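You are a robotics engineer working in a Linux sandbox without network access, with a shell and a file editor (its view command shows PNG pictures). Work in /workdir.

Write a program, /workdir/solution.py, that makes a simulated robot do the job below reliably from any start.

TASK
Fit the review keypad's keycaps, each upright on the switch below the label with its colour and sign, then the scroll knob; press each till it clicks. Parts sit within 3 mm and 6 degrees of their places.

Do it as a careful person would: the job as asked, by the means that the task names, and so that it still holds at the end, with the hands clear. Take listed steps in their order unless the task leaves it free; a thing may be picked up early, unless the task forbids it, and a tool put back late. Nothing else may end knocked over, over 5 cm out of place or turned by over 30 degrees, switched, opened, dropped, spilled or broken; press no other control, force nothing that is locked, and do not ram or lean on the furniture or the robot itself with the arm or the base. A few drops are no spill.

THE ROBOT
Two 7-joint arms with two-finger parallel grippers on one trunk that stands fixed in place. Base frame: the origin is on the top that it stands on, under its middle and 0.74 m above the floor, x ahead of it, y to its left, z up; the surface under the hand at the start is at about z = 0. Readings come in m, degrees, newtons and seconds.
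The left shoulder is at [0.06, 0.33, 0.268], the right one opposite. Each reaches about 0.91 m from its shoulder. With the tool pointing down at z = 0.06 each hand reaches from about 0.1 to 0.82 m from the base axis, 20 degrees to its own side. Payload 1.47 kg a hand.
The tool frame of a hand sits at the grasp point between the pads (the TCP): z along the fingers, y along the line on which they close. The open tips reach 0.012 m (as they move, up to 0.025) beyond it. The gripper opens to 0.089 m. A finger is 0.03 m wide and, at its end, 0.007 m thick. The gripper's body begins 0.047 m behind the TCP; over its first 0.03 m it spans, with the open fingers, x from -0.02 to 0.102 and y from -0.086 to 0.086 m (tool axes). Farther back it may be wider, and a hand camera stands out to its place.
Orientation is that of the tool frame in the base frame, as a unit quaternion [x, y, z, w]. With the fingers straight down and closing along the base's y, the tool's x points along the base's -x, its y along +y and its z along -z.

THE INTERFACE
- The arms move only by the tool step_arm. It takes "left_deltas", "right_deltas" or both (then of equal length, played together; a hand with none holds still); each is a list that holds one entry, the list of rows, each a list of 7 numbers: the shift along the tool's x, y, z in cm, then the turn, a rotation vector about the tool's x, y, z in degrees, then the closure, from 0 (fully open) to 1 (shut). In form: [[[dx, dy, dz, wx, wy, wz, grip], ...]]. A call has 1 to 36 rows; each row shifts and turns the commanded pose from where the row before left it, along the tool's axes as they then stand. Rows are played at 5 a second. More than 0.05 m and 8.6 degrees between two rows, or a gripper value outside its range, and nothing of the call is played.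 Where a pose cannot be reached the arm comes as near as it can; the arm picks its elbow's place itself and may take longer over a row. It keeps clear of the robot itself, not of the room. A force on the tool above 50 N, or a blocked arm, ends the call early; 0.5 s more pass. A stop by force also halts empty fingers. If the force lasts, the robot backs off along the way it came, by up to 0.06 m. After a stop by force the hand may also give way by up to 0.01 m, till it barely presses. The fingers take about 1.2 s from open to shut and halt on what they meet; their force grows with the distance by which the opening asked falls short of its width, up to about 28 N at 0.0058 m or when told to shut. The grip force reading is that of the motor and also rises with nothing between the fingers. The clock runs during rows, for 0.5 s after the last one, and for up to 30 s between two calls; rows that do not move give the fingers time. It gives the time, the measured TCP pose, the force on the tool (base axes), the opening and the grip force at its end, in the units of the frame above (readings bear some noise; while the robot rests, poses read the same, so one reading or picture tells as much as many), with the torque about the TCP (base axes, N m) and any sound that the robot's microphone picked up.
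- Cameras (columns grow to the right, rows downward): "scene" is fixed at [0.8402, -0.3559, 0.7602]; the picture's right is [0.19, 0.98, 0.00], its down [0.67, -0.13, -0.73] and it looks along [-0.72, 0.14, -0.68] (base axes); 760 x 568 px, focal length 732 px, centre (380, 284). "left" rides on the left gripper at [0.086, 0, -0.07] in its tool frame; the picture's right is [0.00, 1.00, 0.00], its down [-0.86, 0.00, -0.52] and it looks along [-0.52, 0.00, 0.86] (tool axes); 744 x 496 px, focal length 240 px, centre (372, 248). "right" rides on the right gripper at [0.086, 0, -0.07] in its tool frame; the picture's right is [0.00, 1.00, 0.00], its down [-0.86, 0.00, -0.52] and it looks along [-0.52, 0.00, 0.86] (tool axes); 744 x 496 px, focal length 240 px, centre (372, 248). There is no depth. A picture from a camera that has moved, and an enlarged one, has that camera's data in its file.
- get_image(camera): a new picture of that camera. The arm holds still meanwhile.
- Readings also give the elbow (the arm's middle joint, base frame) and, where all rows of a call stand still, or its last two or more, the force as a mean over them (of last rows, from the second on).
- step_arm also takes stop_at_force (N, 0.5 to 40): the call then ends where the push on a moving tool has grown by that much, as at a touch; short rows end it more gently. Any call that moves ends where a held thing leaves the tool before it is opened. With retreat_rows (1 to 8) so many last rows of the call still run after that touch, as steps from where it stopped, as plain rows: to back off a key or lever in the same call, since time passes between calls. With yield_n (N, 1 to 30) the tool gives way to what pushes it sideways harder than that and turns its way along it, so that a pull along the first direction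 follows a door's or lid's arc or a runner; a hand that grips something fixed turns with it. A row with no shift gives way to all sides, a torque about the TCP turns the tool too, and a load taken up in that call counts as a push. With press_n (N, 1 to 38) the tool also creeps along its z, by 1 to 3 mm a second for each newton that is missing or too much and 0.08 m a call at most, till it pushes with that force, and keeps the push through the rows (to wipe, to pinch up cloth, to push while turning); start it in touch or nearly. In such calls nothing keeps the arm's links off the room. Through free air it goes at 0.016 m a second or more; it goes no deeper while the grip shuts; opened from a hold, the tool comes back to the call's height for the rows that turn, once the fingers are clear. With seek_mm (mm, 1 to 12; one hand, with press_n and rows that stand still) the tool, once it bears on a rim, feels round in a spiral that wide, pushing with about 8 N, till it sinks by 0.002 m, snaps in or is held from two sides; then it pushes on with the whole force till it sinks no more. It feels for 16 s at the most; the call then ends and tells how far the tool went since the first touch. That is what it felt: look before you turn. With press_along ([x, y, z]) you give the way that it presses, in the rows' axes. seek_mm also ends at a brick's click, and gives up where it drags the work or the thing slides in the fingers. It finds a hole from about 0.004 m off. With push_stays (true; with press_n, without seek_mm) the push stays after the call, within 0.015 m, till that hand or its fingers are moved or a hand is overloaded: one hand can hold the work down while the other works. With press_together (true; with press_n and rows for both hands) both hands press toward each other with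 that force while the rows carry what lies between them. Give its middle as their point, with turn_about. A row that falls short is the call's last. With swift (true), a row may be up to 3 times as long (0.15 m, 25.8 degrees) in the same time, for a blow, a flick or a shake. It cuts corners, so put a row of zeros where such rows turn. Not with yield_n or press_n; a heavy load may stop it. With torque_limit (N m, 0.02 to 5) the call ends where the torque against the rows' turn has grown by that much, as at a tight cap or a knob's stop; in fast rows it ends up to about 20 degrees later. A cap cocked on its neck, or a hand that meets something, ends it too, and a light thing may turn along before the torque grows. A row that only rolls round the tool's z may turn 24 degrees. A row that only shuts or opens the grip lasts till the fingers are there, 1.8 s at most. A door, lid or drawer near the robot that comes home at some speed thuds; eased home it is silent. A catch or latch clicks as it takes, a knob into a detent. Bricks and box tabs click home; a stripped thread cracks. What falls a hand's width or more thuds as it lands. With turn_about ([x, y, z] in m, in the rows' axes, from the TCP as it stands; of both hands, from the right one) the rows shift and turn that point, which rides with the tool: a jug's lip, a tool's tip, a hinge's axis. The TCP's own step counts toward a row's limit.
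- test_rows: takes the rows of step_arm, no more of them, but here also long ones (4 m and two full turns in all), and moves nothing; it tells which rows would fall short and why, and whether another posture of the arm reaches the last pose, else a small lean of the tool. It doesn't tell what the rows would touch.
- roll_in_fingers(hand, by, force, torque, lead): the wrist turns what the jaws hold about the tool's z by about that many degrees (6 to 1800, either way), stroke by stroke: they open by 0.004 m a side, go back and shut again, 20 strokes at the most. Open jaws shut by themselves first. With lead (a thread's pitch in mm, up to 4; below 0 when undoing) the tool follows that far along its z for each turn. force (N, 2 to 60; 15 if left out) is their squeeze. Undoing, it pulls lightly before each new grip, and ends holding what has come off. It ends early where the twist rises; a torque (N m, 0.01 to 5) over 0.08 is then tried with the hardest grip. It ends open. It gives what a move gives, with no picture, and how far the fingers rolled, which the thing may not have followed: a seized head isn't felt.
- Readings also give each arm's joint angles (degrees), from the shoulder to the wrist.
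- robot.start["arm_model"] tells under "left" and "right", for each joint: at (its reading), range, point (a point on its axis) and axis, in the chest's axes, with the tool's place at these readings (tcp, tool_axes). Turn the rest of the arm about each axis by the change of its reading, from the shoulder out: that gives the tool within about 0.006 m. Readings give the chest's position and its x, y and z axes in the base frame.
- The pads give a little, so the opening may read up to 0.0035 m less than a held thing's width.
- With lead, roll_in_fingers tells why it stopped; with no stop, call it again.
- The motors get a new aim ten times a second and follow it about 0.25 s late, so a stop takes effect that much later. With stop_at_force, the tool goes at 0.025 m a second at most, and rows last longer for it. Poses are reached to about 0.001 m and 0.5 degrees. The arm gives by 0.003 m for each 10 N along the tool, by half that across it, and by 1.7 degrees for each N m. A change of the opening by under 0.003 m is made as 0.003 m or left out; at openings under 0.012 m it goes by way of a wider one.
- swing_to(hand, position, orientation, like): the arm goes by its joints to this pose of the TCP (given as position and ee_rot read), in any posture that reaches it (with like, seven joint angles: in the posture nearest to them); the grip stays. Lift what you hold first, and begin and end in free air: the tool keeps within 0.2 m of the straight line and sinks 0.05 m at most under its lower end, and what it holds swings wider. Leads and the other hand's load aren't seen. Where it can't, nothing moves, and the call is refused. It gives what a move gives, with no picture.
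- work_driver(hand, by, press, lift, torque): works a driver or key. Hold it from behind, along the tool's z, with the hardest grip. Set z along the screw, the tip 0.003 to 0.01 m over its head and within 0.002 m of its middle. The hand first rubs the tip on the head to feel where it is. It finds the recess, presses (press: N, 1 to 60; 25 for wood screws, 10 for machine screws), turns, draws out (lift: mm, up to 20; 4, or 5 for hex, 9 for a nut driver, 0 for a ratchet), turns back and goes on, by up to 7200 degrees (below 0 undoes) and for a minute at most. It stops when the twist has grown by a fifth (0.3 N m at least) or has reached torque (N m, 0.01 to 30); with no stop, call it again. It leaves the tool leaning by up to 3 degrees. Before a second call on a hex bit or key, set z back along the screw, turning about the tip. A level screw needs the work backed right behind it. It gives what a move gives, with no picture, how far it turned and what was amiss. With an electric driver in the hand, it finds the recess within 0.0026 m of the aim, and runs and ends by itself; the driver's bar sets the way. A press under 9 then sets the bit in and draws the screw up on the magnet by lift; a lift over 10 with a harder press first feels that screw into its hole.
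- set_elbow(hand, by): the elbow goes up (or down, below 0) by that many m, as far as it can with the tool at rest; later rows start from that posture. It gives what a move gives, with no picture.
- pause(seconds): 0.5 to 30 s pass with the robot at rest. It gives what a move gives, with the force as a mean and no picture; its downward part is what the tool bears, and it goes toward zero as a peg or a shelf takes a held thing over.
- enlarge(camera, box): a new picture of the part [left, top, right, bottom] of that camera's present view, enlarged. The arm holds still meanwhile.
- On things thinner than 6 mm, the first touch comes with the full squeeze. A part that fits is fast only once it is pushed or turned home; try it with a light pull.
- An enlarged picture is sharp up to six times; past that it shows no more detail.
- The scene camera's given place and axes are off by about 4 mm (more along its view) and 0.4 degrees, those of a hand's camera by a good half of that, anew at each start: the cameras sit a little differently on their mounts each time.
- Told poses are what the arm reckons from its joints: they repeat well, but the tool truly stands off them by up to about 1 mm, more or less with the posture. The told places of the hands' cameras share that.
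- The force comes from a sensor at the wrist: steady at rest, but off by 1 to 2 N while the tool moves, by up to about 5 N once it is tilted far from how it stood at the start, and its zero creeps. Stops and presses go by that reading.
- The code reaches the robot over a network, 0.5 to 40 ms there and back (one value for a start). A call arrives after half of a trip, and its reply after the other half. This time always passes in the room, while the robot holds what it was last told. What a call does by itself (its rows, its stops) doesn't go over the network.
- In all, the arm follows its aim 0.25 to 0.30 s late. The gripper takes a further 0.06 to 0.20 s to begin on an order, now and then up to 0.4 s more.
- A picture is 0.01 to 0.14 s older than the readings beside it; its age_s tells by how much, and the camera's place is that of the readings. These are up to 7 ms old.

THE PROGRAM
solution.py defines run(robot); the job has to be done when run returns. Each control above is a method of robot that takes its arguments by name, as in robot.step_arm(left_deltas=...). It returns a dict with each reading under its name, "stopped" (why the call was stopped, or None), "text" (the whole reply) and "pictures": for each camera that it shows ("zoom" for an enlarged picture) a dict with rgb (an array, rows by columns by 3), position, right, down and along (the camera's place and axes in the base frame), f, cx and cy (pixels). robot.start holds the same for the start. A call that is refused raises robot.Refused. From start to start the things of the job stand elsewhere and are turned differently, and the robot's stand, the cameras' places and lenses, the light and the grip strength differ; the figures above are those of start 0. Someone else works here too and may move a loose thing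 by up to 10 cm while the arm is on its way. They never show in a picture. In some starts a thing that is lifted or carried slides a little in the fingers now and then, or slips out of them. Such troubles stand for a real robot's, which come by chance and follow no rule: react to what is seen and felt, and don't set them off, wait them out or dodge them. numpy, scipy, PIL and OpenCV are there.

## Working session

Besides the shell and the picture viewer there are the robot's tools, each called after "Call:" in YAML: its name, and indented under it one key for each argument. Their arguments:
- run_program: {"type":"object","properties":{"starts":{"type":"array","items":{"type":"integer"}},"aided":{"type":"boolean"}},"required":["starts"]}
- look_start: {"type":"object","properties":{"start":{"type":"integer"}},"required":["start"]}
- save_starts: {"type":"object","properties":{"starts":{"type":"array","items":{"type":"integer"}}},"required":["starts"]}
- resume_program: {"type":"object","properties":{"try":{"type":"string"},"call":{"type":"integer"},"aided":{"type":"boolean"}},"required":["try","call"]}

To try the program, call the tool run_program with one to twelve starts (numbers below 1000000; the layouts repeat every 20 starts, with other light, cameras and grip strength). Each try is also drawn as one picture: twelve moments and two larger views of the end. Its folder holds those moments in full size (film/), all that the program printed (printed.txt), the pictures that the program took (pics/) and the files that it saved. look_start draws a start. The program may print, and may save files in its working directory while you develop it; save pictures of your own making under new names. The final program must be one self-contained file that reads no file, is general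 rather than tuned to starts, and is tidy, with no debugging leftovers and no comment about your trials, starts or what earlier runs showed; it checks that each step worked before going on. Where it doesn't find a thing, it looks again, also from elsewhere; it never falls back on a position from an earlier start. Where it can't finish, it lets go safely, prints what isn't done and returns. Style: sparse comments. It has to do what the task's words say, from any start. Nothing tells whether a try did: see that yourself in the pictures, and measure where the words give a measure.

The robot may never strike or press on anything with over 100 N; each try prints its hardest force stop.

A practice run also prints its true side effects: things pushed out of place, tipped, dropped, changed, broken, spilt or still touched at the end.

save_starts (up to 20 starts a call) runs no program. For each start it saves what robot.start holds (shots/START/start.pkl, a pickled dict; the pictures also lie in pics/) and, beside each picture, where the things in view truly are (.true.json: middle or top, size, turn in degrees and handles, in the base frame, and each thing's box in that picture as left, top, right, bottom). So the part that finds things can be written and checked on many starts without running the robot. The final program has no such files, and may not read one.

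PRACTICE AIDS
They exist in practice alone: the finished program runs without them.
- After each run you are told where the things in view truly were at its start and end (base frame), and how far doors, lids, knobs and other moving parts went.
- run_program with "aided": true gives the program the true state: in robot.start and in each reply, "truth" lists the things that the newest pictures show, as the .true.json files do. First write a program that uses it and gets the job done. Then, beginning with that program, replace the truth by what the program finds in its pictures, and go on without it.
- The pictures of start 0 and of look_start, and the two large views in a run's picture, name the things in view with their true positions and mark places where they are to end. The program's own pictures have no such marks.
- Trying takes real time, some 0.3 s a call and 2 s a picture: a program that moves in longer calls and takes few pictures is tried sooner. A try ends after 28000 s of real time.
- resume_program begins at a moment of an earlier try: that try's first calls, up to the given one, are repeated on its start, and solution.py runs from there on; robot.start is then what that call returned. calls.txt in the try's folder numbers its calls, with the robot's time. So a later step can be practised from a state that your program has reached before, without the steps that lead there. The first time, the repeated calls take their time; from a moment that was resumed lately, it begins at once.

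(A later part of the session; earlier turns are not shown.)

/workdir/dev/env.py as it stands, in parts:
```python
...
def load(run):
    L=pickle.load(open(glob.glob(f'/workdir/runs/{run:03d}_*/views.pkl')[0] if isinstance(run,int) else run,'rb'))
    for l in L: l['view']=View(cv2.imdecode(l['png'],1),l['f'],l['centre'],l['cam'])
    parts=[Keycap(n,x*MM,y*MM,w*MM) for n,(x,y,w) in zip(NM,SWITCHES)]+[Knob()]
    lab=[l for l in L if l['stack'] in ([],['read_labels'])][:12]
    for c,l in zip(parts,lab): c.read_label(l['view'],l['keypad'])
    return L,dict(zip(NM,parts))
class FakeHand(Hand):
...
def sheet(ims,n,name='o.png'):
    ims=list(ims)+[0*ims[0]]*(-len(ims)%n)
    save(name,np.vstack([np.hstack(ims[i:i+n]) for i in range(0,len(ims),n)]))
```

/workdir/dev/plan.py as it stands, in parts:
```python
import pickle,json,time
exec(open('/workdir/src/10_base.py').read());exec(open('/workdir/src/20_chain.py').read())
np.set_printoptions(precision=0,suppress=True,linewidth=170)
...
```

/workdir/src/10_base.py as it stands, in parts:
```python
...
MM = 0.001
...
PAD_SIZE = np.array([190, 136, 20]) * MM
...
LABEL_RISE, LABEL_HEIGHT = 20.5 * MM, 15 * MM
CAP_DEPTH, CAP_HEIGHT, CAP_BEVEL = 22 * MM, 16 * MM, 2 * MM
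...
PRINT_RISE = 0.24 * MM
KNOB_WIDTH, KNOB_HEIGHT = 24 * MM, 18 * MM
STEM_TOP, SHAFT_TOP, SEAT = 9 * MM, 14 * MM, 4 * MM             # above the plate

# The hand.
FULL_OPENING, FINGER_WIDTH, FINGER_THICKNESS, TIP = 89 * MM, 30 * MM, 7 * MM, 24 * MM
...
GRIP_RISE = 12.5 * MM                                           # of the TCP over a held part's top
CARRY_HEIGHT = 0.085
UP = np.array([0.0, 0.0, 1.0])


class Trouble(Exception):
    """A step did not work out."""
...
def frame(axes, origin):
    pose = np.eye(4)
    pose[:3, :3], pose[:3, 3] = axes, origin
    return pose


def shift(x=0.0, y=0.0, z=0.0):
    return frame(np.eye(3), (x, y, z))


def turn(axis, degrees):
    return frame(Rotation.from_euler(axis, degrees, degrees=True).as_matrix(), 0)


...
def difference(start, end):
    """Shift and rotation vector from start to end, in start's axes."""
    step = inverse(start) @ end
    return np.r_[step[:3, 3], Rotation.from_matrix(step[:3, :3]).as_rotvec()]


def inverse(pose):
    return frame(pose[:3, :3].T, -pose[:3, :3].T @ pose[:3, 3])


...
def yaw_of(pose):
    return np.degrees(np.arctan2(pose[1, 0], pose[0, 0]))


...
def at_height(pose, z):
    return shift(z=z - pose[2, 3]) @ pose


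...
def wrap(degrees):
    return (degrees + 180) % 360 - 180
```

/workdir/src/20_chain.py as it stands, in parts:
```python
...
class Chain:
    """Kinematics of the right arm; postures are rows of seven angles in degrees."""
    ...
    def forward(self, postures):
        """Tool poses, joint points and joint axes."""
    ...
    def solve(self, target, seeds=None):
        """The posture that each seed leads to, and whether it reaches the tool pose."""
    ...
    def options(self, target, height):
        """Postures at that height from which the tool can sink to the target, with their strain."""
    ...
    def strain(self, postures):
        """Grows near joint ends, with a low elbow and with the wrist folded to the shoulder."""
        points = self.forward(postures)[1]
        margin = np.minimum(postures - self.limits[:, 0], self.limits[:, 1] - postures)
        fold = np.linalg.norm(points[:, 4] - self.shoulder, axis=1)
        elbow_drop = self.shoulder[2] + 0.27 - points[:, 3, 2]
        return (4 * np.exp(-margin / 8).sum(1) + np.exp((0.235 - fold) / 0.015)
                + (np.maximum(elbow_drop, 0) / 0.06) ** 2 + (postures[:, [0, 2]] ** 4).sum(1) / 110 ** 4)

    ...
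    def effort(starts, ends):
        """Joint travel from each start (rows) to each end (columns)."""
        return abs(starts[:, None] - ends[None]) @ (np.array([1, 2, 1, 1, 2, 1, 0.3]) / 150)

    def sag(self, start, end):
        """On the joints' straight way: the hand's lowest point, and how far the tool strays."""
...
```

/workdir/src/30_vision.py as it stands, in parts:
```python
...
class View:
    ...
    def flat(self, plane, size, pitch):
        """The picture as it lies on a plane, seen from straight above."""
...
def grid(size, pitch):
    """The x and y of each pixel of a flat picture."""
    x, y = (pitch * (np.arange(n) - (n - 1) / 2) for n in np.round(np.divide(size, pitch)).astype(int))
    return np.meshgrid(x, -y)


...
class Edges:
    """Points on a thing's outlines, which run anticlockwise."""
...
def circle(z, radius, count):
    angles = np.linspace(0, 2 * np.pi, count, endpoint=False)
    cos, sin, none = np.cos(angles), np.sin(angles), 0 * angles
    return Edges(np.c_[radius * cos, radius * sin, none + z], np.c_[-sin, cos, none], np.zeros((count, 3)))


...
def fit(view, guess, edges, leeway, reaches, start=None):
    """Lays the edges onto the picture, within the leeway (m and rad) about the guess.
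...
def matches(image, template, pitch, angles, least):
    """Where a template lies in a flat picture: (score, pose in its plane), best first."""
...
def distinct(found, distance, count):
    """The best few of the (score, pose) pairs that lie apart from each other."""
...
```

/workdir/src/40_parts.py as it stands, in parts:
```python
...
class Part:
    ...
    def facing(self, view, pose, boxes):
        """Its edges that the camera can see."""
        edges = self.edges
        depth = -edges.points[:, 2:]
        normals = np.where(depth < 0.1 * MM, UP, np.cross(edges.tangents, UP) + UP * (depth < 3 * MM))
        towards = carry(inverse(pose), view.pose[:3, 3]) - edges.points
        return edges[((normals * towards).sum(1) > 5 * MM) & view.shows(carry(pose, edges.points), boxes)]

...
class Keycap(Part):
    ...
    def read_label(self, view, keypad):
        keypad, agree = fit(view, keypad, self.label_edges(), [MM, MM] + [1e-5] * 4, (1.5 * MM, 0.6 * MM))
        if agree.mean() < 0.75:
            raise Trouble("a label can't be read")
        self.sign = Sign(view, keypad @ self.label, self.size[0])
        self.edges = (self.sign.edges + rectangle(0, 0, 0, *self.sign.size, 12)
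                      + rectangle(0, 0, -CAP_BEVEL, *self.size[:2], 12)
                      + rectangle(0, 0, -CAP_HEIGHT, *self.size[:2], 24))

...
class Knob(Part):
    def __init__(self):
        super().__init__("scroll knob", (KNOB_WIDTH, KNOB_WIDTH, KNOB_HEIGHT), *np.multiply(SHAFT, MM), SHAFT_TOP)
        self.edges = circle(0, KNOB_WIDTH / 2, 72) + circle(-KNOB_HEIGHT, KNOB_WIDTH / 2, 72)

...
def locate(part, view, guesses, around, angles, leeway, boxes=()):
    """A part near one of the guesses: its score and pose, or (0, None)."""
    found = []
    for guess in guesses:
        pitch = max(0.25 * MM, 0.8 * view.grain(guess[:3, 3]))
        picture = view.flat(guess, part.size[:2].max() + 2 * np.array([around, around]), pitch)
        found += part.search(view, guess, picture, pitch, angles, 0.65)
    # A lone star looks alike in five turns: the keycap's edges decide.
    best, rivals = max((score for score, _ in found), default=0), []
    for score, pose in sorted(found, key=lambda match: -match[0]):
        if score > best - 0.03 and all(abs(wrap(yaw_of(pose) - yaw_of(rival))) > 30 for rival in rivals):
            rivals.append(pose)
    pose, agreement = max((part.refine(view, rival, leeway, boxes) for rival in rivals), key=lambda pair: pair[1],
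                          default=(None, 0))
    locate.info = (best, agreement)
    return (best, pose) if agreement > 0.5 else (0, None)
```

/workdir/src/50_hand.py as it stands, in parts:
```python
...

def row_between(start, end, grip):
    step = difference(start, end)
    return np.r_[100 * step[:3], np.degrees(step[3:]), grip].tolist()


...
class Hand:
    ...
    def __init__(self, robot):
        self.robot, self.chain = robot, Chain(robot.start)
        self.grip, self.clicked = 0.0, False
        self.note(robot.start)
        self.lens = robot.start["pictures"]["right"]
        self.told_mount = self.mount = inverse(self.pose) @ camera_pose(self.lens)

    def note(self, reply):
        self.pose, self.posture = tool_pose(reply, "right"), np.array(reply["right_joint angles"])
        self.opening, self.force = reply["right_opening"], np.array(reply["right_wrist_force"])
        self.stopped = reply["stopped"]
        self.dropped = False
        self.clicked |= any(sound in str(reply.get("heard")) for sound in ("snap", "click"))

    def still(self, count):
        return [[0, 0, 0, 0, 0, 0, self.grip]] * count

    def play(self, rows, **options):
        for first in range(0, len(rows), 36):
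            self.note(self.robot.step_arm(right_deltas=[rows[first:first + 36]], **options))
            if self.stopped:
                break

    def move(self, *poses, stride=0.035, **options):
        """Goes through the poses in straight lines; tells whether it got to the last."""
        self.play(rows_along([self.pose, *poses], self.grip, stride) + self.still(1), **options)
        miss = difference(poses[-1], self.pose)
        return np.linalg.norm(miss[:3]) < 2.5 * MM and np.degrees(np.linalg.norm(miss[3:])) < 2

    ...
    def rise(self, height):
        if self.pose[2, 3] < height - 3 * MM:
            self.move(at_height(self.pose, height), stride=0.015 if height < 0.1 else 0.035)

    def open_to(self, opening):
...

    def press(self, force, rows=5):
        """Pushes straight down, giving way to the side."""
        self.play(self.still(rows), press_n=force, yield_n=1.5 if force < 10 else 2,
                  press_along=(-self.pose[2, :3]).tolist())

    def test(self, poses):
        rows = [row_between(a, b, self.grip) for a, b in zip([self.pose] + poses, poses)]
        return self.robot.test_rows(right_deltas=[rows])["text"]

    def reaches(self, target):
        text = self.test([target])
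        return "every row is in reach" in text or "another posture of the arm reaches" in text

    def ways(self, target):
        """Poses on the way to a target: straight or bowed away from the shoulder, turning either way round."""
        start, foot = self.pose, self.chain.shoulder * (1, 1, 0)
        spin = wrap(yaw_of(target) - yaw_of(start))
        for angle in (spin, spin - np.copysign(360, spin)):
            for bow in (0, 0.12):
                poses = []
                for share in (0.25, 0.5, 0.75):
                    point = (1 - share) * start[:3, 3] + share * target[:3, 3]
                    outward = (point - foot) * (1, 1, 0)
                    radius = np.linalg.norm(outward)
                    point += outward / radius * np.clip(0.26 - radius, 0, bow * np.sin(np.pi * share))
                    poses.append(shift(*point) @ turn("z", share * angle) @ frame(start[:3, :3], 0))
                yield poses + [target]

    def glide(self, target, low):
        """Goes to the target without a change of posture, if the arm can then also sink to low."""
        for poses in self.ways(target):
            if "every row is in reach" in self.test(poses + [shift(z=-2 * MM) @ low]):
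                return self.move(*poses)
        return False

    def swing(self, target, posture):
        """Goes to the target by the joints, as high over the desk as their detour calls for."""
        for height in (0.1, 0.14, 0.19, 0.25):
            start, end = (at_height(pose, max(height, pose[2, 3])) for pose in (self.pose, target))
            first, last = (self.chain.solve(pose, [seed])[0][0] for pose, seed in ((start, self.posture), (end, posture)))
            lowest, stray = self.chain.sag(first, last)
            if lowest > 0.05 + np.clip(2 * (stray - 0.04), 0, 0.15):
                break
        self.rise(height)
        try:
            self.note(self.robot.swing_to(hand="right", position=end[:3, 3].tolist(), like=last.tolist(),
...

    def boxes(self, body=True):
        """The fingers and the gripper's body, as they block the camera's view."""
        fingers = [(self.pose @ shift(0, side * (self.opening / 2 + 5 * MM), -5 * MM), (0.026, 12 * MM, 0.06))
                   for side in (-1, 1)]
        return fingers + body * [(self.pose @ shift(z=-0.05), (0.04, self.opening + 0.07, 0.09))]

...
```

View /workdir/dev/o.png

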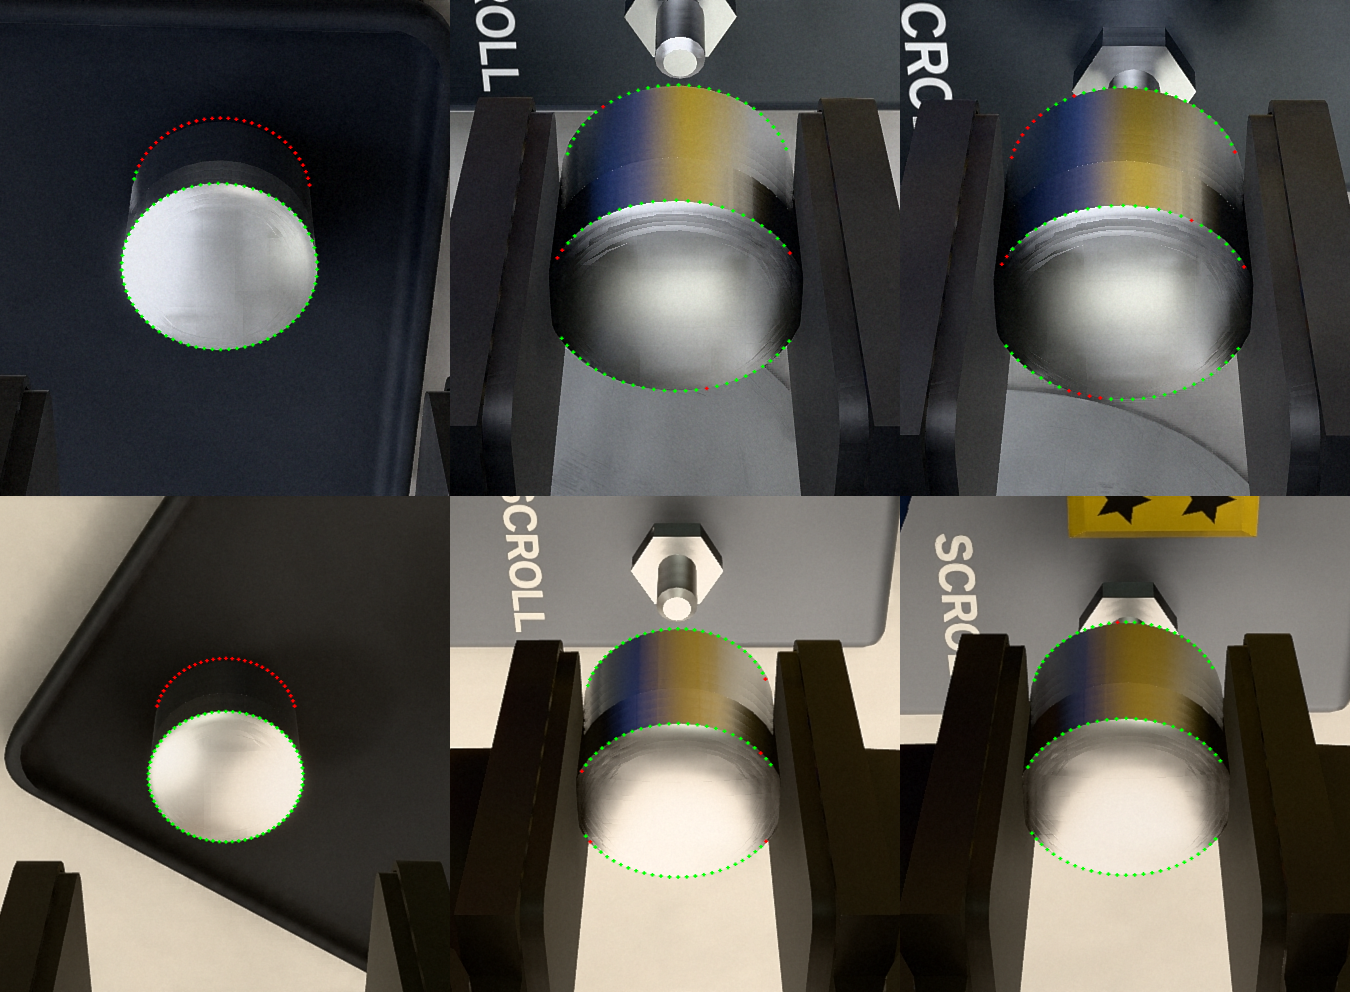

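```bash
cd /workdir/dev; python - <<'E'
import json,glob
for t in json.load(open(glob.glob('/workdir/shots/2/pics/*scene.true.json')[0]))['things']:
    if 'knob' in t['name'] or 'one-star' in t['name']: print(t)
E
cat > t8.py <<'E'
from env import *
ims=[]
for s,i in ((2,130),(2,132),(0,112),(0,114)):
    L,P=load(f'/workdir/runs/014_start{s}/views.pkl')
    k=P['knob'];l=L[i];v=l['view'];h=FakeHand(l)
    g=l['tool']@l['held']
    print(s,i,'prior',l['held'][:3,3]*1000)
    for H in (18,17.5,17):
      for bx in (h.boxes(body=False),[]):
        k.edges=circle(0,.012,72)+circle(-H*MM,.012,72)
        o=[]
        for tl in (.03,1e-4):
            sc,p=locate(k,v,[g],.008,[0],[3*MM]*3+[tl,tl,.02],bx)
            o+=[(inverse(l['tool'])@p)[:3,3]*1000,np.degrees((inverse(l['tool'])@p)[2,:2]),np.array(fit.info)]
        print('  ',H,len(bx),*o)
    if i in (130,112): ims.append(cv2.resize(np.uint8(255*(v.rgb[60:420,220:530]/255)**.6),None,fx=2.4,fy=2.4,interpolation=cv2.INTER_CUBIC))
sheet(ims,2)
E
python t8.py
```

```text
{'name': 'one-star keycap', 'centre': [0.229, -0.195, 0.012], 'size': [0.022, 0.022, 0.016], 'yaw': -73.0, 'tilt': 0, 'foot_top_z': [0.004, 0.02], 'box': [401, 353, 423, 377]}
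{'name': 'scroll knob', 'centre': [0.253, -0.324, 0.013], 'size': [0.024, 0.024, 0.018], 'yaw': -79.0, 'tilt': 0, 'foot_top_z': [0.004, 0.022], 'box': [313, 387, 331, 409]}
2 130 prior [-0.09  0.   12.68]
   18 2 [-2.07  0.28 14.21] [-0.81  1.15] [ 0.   -0.06  0.33] [-1.94  0.29 14.06] [-0.  0.] [0.   1.3  0.35]
   18 0 [-2.09  0.27 14.23] [-1.06  1.24] [ 0.   -0.32  0.38] [-2.04  0.27 14.16] [-0.  0.] [0.   1.32 0.47]
   17.5 2 [-1.27  0.31 13.41] [-0.57  0.65] [ 0.   -0.19  0.17] [-1.22  0.29 13.35] [-0.  0.] [0.   0.65 0.28]
   17.5 0 [-1.33  0.29 13.48] [-0.7   0.75] [ 0.   -0.36  0.27] [-1.26  0.28 13.39] [-0.  0.] [0.   0.63 0.37]
   17 2 [-0.54  0.29 12.69] [-0.19  0.03] [ 0.   -0.07  0.17] [-0.51  0.31 12.66] [-0. -0.] [0.   0.06 0.21]
   17 0 [-0.59  0.28 12.76] [-0.24  0.1 ] [ 0.   -0.15  0.23] [-0.55  0.29 12.7 ] [-0. -0.] [0.   0.05 0.25]
2 132 prior [-2.07  0.28 14.21]
   18 2 [-1.93  0.28 14.08] [-0.97  1.07] [ 0.   -0.27  0.29] [-1.94  0.3  14.08] [-0.81  1.15] [ 0.   -0.23  0.35]
   18 0 [-1.96  0.27 14.11] [-1.13  1.11] [ 0.   -0.42  0.36] [-1.97  0.29 14.11] [-0.81  1.15] [ 0.   -0.22  0.43]
   17.5 2 [-1.3   0.29 13.45] [-0.64  0.6 ] [ 0.   -0.2   0.26] [-1.47  0.3  13.64] [-0.81  1.15] [ 0.   -0.6   0.22]
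   17.5 0 [-1.32  0.29 13.48] [-0.76  0.67] [ 0.   -0.37  0.33] [-1.47  0.3  13.64] [-0.81  1.15] [ 0.   -0.61  0.24]
   17 2 [-0.61  0.3  12.77] [-0.27  0.08] [ 0.   -0.15  0.18] [-0.71  0.32 12.9 ] [-0.81  1.15] [ 0.   -1.24  0.29]
   17 0 [-0.64  0.29 12.8 ] [-0.27  0.09] [ 0.   -0.16  0.2 ] [-0.74  0.31 12.93] [-0.81  1.15] [ 0.   -1.25  0.3 ]
0 112 prior [ 0.96  0.   11.35]
   18 2 [ 0.3   0.16 13.26] [ 0.67 -1.37] [ 0.   -0.44  0.4 ] [ 1.54  0.15 12.  ] [0.49 0.  ] [0.   0.03 0.24]
   18 0 [ 0.29  0.13 13.26] [ 0.73 -1.35] [ 0.   -0.41  0.51] [ 0.02  0.16 13.28] [0.49 0.  ] [ 0.   -0.29  0.49]
   17.5 2 [ 0.94  0.16 12.6 ] [ 0.41 -0.66] [ 0.   -0.15  0.25] [ 0.86  0.14 12.57] [0.49 0.  ] [ 0.   -0.08  0.32]
   17.5 0 [ 0.95  0.16 12.6 ] [ 0.42 -0.67] [ 0.   -0.16  0.27] [ 0.85  0.14 12.57] [0.49 0.  ] [ 0.   -0.05  0.35]
   17 2 [ 1.61  0.15 11.94] [ 0.48 -0.01] [0.   0.02 0.18] [ 1.61  0.15 11.93] [0.49 0.  ] [0.   0.02 0.19]
   17 0 [ 1.58  0.15 11.95] [ 0.41 -0.  ] [0.   0.12 0.22] [ 1.59  0.14 11.95] [0.49 0.  ] [0.   0.09 0.22]
0 114 prior [ 0.3   0.16 13.26]
   18 2 [ 0.17  0.11 13.33] [ 0.5  -1.21] [0.   0.25 0.42] [ 0.14  0.13 13.38] [ 0.67 -1.37] [0.   0.04 0.58]
   18 0 [ 0.14  0.17 13.38] [ 0.49 -1.27] [0.   0.12 0.58] [ 0.13  0.17 13.38] [ 0.67 -1.37] [0.   0.13 0.62]
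   17.5 2 [ 0.92  0.14 12.59] [ 0.46 -0.6 ] [0.   0.14 0.25] [ 0.83  0.13 12.8 ] [ 0.67 -1.37] [ 0.   -0.32  0.49]
   17.5 0 [ 0.93  0.14 12.59] [ 0.5 -0.6] [0.   0.15 0.35] [ 0.84  0.13 12.79] [ 0.67 -1.37] [ 0.   -0.3   0.65]
   17 2 [ 1.6   0.13 11.95] [ 0.53 -0.01] [ 0.   -0.04  0.17] [ 1.76  0.12 12.04] [ 0.67 -1.37] [ 0.   -0.12  0.33]
   17 0 [ 1.59  0.13 11.95] [0.52 0.01] [ 0.   -0.01  0.22] [ 1.76  0.12 12.03] [ 0.67 -1.37] [ 0.   -0.08  0.46]
```

View /workdir/dev/o.png

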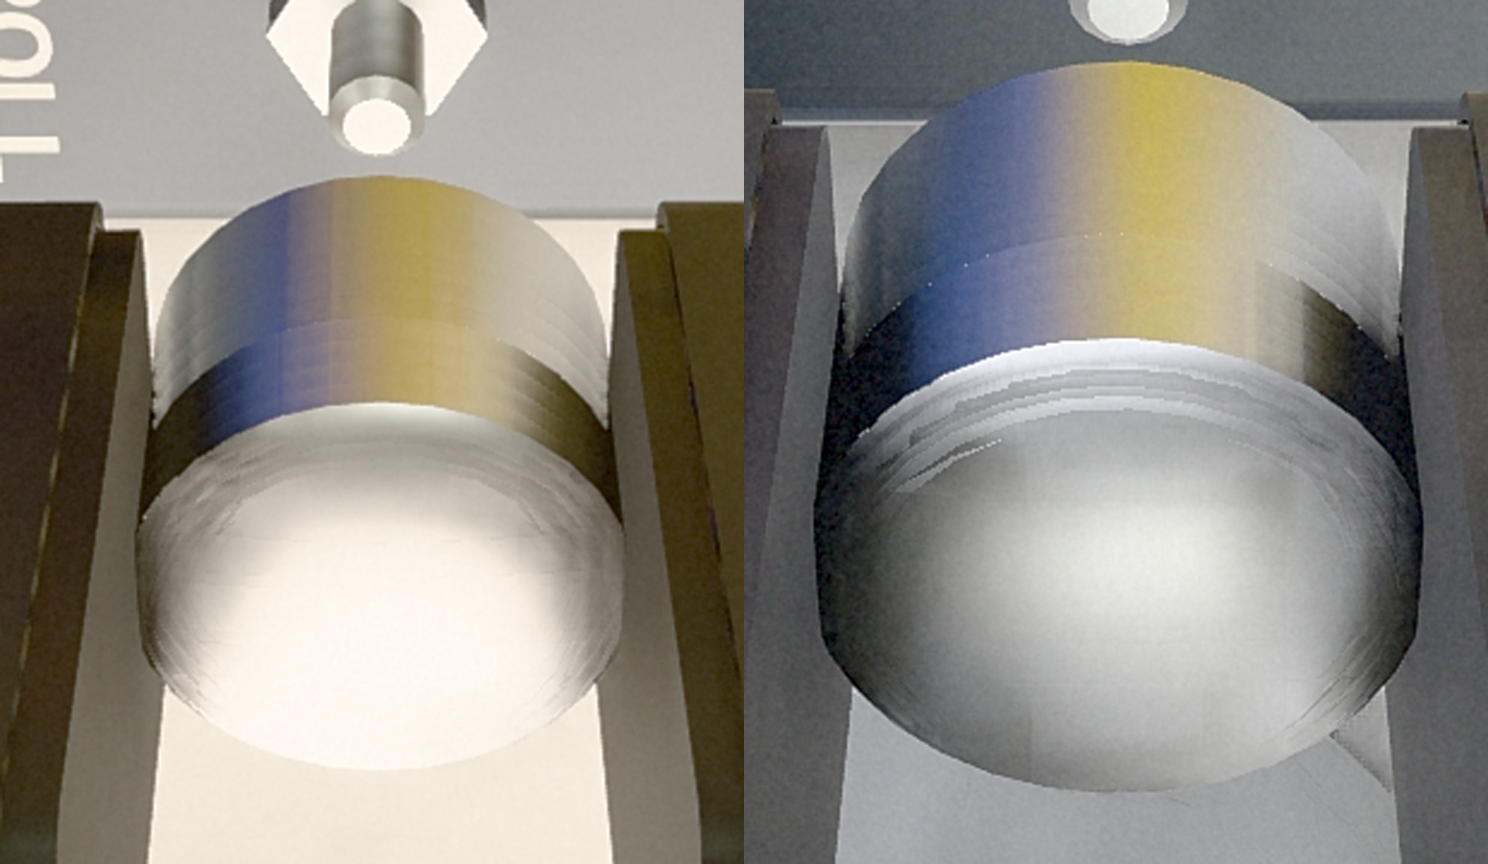

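```bash
cd /workdir/dev; cat > t10.py <<'E'
from env import *
ims=[]
for s in (0,13):
    L,P=load(f'/workdir/runs/014_start{s}/views.pkl')
    caps=list(P.values())[:12]
    for i,l in enumerate(L):
        if l['stack'][-1:]!=['find_keypad'] or l['keypad'] is None: continue
        on=l['on'][:12]
        if s==13 and sum(on)<12 and i%3: continue
        pitch=2*MM
        x, y = grid(PAD_SIZE[:2], pitch)
        pattern = np.zeros(x.shape)
        for cap,o in zip(caps,on):
            column = abs(x - cap.seat[0, 3]) < cap.size[0] / 2
            pattern[column & (abs(y - cap.label[1, 3]) < LABEL_HEIGHT / 2)] = 1
            pattern[column & (abs(y - cap.seat[1, 3]) < CAP_DEPTH / 2)] = o
        o=[]
        for z in (.02,.032):
            plane, size = shift(0.33, -0.1, z), (0.6, 0.9)
            picture=l['view'].flat(plane,size,pitch)
            vivid = 2 * picture.max(2) - picture.min(2)
            m=matches(vivid, cv2.GaussianBlur(pattern, (0, 0), 1), pitch, range(0, 360, 3), 0.3)
            for sc,p in distinct(m,.02,2):
                d=difference(l['keypad'],plane@p); o.append('%.2f(%.0f %.0f %.0f)'%(sc,d[0]*1e3,d[1]*1e3,np.degrees(d[5])))
            o.append('|')
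        print(s,i,sum(on),*o)
        if len(ims)<4: ims+=[picture,np.dstack([vivid*.6]*3)]
sheet(ims,4)
E
python t10.py
```

```text
0 118 12 0.65(-308 -391 -79) 0.65(29 145 8) | 0.65(-308 -391 -79) 0.64(-2 -1 -1) |
0 122 12 0.66(17 486 101) 0.65(86 158 11) | 0.66(17 486 101) 0.65(-397 62 -79) |
0 126 12 0.65(-308 -391 -79) 0.64(-395 35 -169) | 0.65(-308 -391 -79) 0.64(-1 -1 2) |
0 130 12 0.65(-308 -391 -79) 0.64(-184 446 101) | 0.65(-185 446 101) 0.65(-308 -391 -79) |
13 78 7 0.72(1 0 0) 0.57(-598 -162 -114) | 0.72(-1 0 0) 0.59(-580 -171 -111) |
13 102 9 0.69(1 -3 0) 0.61(-258 -322 -39) | 0.70(-1 -1 0) 0.63(-599 -165 -114) |
13 117 10 0.67(1 -2 0) 0.61(-406 228 156) | 0.68(-1 0 0) 0.65(-579 -173 -117) |
13 129 10 0.67(1 -3 0) 0.61(-404 230 153) | 0.68(-1 -1 0) 0.65(-580 -173 -117) |
13 147 12 0.66(-244 -312 -24) 0.65(-405 226 156) | 0.69(-576 -172 -114) 0.66(-244 -312 -24) |
13 151 12 0.67(-271 -300 -24) 0.67(-383 282 156) | 0.67(-273 -300 -24) 0.67(-383 281 156) |
13 155 12 0.70(239 -274 66) 0.65(235 -297 -24) | 0.68(239 -274 66) 0.65(-51 136 156) |
13 159 12 0.66(-462 96 156) 0.65(-422 86 66) | 0.66(-576 -172 -114) 0.65(-464 96 156) |
```

View /workdir/dev/o.png

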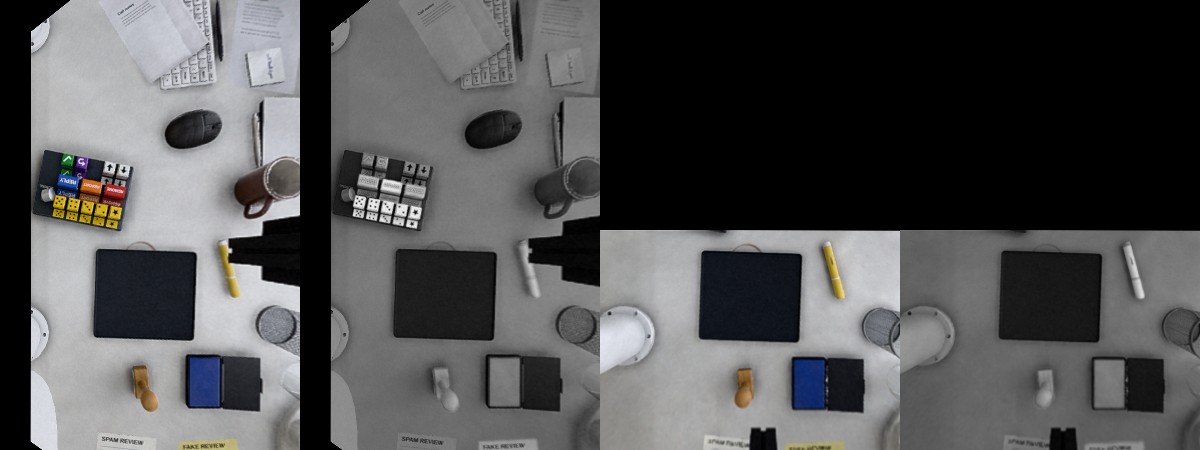

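```bash
cd /workdir/dev; python - <<'E'
s=open('t10.py').read()
s=s.replace("if l['stack'][-1:]!=['find_keypad'] or l['keypad'] is None: continue","if l['stack'][-1:]!=['find_keypad']: continue\n        if l['keypad'] is None: l['keypad']=L[i+3]['keypad']")
s=s.replace("for s in (0,13)","hp=lambda a,k: a-cv2.GaussianBlur(a,(0,0),k)\nfor s in (0,2,13)")
s=s.replace("for z in (.02,.032):","for z,k in ((.02,5),(.02+.001*sum(on),3),(.02+.001*sum(on),5),(.02+.0014*sum(on),5)):")
s=s.replace("matches(vivid, cv2.GaussianBlur(pattern, (0, 0), 1), pitch, range(0, 360, 3), 0.3)","matches(hp(vivid,k), hp(cv2.GaussianBlur(pattern, (0, 0), 1),k), pitch, range(0, 360, 3), 0.2)")
open('t10.py','w').write(s)
E
python t10.py
```

```text
0 0 0 0.78(-1 1 -1) 0.75(-33 34 179) | 0.71(-1 1 -1) 0.68(-33 34 179) | 0.78(-1 1 -1) 0.75(-33 34 179) | 0.78(-1 1 -1) 0.75(-33 34 179) |
0 118 12 0.46(0 -7 -1) 0.42(-32 97 179) | 0.49(-2 -17 -1) 0.42(-33 17 179) | 0.51(-2 -1 -1) 0.43(-32 99 179) | 0.52(-1 1 -1) 0.42(-32 99 179) |
0 122 12 0.30(-0 136 -79) 0.28(-169 135 101) | 0.26(-368 468 -166) 0.25(-314 86 -64) | 0.29(-172 137 101) 0.29(-4 137 -79) | 0.29(-7 139 -79) 0.28(-190 135 101) |
0 126 12 0.39(3 -1 2) 0.31(-366 46 101) | 0.37(0 -1 -1) 0.33(-30 -9 179) | 0.45(-1 -1 2) 0.35(-33 5 -178) | 0.47(-2 -1 -1) 0.37(-33 5 -178) |
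0 130 12 0.33(-168 366 101) 0.32(-155 339 11) | 0.27(-145 267 11) 0.26(-34 19 -178) | 0.33(-168 360 101) 0.31(-164 198 -169) | 0.34(-170 357 101) 0.31(-164 196 -169) |
2 0 0 0.77(-0 1 -1) 0.72(-32 33 179) | 0.71(-0 1 -1) 0.65(-32 33 179) | 0.77(-0 1 -1) 0.72(-32 33 179) | 0.77(-0 1 -1) 0.72(-32 33 179) |
13 0 0 0.79(0 -1 0) 0.76(-32 33 -180) | 0.72(0 -1 0) 0.70(-32 33 -180) | 0.79(0 -1 0) 0.76(-32 33 -180) | 0.79(0 -1 0) 0.76(-32 33 -180) |
13 78 7 0.56(1 0 0) 0.30(-31 8 -180) | 0.52(-1 0 0) 0.29(-62 116 -180) | 0.59(-1 0 0) 0.33(-33 8 -180) | 0.61(-1 0 0) 0.34(-33 8 -180) |
13 102 9 0.49(1 -3 0) 0.27(-214 -13 -9) | 0.47(-1 -1 0) 0.30(-31 5 -180) | 0.53(-1 -1 0) 0.28(-347 120 60) | 0.55(-1 -1 0) 0.28(-33 5 -180) |
13 117 10 0.49(1 -2 0) 0.31(-438 113 153) | 0.47(-1 0 0) 0.34(-31 6 -180) | 0.54(1 0 0) 0.34(-31 6 -180) | 0.56(-1 0 0) 0.34(-33 6 -180) |
13 129 10 0.49(1 -3 0) 0.31(-439 115 153) | 0.48(-1 -1 0) 0.33(-33 5 -180) | 0.54(-1 -1 0) 0.33(-31 5 -180) | 0.56(-1 -1 0) 0.34(-33 7 -180) |
13 147 12 0.44(1 -2 0) 0.38(-29 4 -180) | 0.47(-1 0 0) 0.45(-33 6 -180) | 0.52(-1 0 0) 0.46(-33 6 -180) | 0.54(-1 0 0) 0.48(-33 6 -180) |
13 151 12 0.28(-269 -301 -24) 0.28(-307 -232 -99) | 0.28(-301 -159 171) 0.27(-268 -154 -9) | 0.29(-175 -1 153) 0.28(-121 -30 -27) | 0.28(-176 -2 153) 0.28(-106 160 156) |
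13 155 12 0.54(3 -2 0) 0.48(-29 8 -180) | 0.53(-33 4 -180) 0.51(-1 -6 0) | 0.57(-1 -6 0) 0.52(-33 4 -180) | 0.58(-1 -8 0) 0.53(-33 2 -180) |
13 159 12 0.30(-307 -230 -99) 0.30(-422 86 66) | 0.27(-426 -19 -114) 0.27(-264 -154 -9) | 0.28(126 -194 -114) 0.28(-445 86 156) | 0.28(122 -192 -114) 0.28(128 -160 66) |
```

```bash
cd /workdir && cp -r src src_v14 && python - <<'E'
import re
def sub(f,a,b,n=1):
    s=open(f).read(); assert s.count(a)>=1,(f,a); open(f,'w').write(s.replace(a,b) if n==0 else s.replace(a,b,n))
f='src/10_base.py'
sub(f,"KNOB_WIDTH, KNOB_HEIGHT = 24 * MM, 18 * MM\n","KNOB_WIDTH, KNOB_HEIGHT, KNOB_SIDE = 24 * MM, 18 * MM, 17 * MM\nLOOK_SCALE = 0.993                                              # parts look a little smaller than they are\n")
sub(f,"# above the plate\n","# above the plate\nSTEM_ENTERED = 2.8 * MM                                         # a part less high over its seat is on its stem\n")
f='src/20_chain.py'
sub(f,'''"""Grows near joint ends, with a low elbow and with the wrist folded to the shoulder."""''','''"""Grows near joint ends, with a low elbow and with the wrist close to the shoulder or the trunk."""''')
sub(f,'''        elbow_drop =''','''        room = np.linalg.norm(points[:, 4, :2], axis=1)
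        elbow_drop =''')
sub(f,"np.exp((0.235 - fold) / 0.015)\n","np.exp((0.235 - fold) / 0.015) + np.exp((0.11 - room) / 0.02)\n")
f='src/40_parts.py'
sub(f,'''        edges = self.edges
        depth = -edges.points[:, 2:]
        normals = np.where(depth < 0.1 * MM''','''        edges = Edges(LOOK_SCALE * self.edges.points, self.edges.tangents, self.edges.contrast)
        depth = -edges.points[:, 2:]
        normals = np.where(depth < 0.1 * MM''')
sub(f,'''            raise Trouble("a label can't be read")''','''            return''')
sub(f,"circle(-KNOB_HEIGHT, KNOB_WIDTH / 2, 72)","circle(-KNOB_SIDE, KNOB_WIDTH / 2, 72)")
sub(f,'''    """A part near one of the guesses: its score and pose, or (0, None)."""''','''    """A part near one of the guesses: its score, the share of its edges that agree, and its pose."""''')
sub(f,'''    locate.info = (best, agreement)
    return (best, pose) if agreement > 0.5 else (0, None)''','''    return (best, agreement, pose) if agreement > 0.5 else (0, 0, None)
''')
s=open('src/50_hand.py').read()
a=s.index("    def test(self, poses):"); b=s.index("    def boxes(self, body=True):")
s=s[:a]+'''    def test(self, poses):
        rows = [row_between(a, b, self.grip) for a, b in zip([self.pose] + poses, poses)]
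        return self.robot.test_rows(right_deltas=[rows])["text"]

    def reaches(self, target):
        text = self.test([target])
        return "every row is in reach" in text or "another posture of the arm reaches" in text

    def ways(self, start, target):
        """Poses on the way to a target: straight or bowed away from the shoulder, turning either way round."""
        foot = self.chain.shoulder * (1, 1, 0)
        spin = wrap(yaw_of(target) - yaw_of(start))
        for angle in (spin, spin - np.copysign(360, spin)):
            for bow in (0, 0.12):
                poses = []
                for share in (0.25, 0.5, 0.75):
                    point = (1 - share) * start[:3, 3] + share * target[:3, 3]
                    outward = (point - foot) * (1, 1, 0)
                    radius = np.linalg.norm(outward)
                    point += outward / radius * np.clip(0.26 - radius, 0, bow * np.sin(np.pi * share))
                    poses.append(shift(*point) @ turn("z", share * angle) @ frame(start[:3, :3], 0))
                yield poses + [target]

    def way_over(self, low, first=()):
        """A way to above a pose, from which the arm can sink to it, all in its present posture; or None."""
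        for poses in self.ways(first[-1] if first else self.pose, above(low)):
            if "every row is in reach" in self.test([*first, *poses, shift(z=-3 * MM) @ low]):
                return poses
        return None

    def glide(self, low):
        """Goes to above a pose with the fingers down all the way."""
        self.rise(CARRY_HEIGHT)
        poses = self.way_over(low)
        arrived = poses is not None and self.move(*poses)
        if poses is not None and self.stopped:
            raise Trouble(self.stopped)
        return arrived

    def swing(self, target, posture):
        """Goes to the target by the joints, as high over the desk as their detour calls for."""
        for height in (0.12, 0.15, 0.19, 0.25):
            start, end = (at_height(pose, max(height, pose[2, 3])) for pose in (self.pose, target))
            first, last = (self.chain.solve(pose, [seed])[0][0] for pose, seed in ((start, self.posture), (end, posture)))
            lowest, stray = self.chain.sag(first, last)
            if lowest > 0.06 + np.clip(2 * (stray - 0.04), 0, 0.15):
                break
        self.rise(height)
        try:
            self.note(self.robot.swing_to(hand="right", position=end[:3, 3].tolist(), like=last.tolist(),
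                                          orientation=Rotation.from_matrix(end[:3, :3]).as_quat().tolist()))
        except self.robot.Refused:
            return False
        if self.stopped:
            raise Trouble(self.stopped)
        return self.move(target)

    def travel(self, low, posture=None):
        """Takes the empty hand to above a pose, in that posture or an easy one; tells whether it got there."""
        if posture is None:
            postures, strain = self.chain.options(low, CARRY_HEIGHT)
            if not len(postures):
                return False
            posture = postures[(strain + self.chain.effort(self.posture[None], postures)[0]).argmin()]
        unfolded = np.r_[UNFOLDED, (self.posture[6] + posture[6]) / 2]
        return (self.swing(above(low), posture)
                or self.swing(self.chain.forward(unfolded[None])[0][0], unfolded) and self.swing(above(low), posture)
                or self.glide(low))

'''+s[b:]
s=s.replace('''        self.grip, self.clicked = 0.0, False
''','''        self.grip, self.clicked, self.dropped = 0.0, False, False
''').replace('''        self.dropped = False
        self.clicked |=''','''        self.dropped |= "left the tool" in str(self.stopped)
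        self.clicked |=''')
s=s.replace('''        if self.pose[2, 3] < height - 3 * MM:
            self.move(at_height(self.pose, height), stride=0.015 if height < 0.1 else 0.035)
''','''        for _ in range(2):
            if self.pose[2, 3] < height - 3 * MM:
                self.move(at_height(self.pose, height), stride=0.015 if self.pose[2, 3] < 0.07 else 0.035)
''')
s=s.replace('''    def press(self, force, rows=5):
        """Pushes straight down, giving way to the side."""
        self.play(self.still(rows), press_n=force, yield_n=1.5 if force < 10 else 2,
                  press_along=(-self.pose[2, :3]).tolist())
''','''    def press(self, force, side_force):
        """Pushes straight down, giving way to a harder push from the side."""
        self.play(self.still(6), press_n=force, yield_n=side_force, press_along=(-self.pose[2, :3]).tolist())
''')
s=s.replace('''def row_between(''','''def above(pose):
    return at_height(pose, max(CARRY_HEIGHT, pose[2, 3]))


def row_between(''',1)
open('src/50_hand.py','w').write(s)
sub('src/10_base.py',"CARRY_HEIGHT = 0.085\n","CARRY_HEIGHT = 0.085\nUNFOLDED = [25, -8, 0, 125, 0, 63]                              # a roomy posture, less the last joint\n")
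E
cd dev; python - <<'E'
from env import *
st=pickle.load(open('/workdir/shots/0/start.pkl','rb'))
c=Chain(st)
t=c.forward(np.array([UNFOLDED+[0]],float))[0][0]; print(t)
E
```

```text
[[ 0.91  0.42  0.    0.45]
 [ 0.42 -0.91  0.   -0.15]
 [ 0.   -0.   -1.    0.23]
 [ 0.    0.    0.    1.  ]]
```

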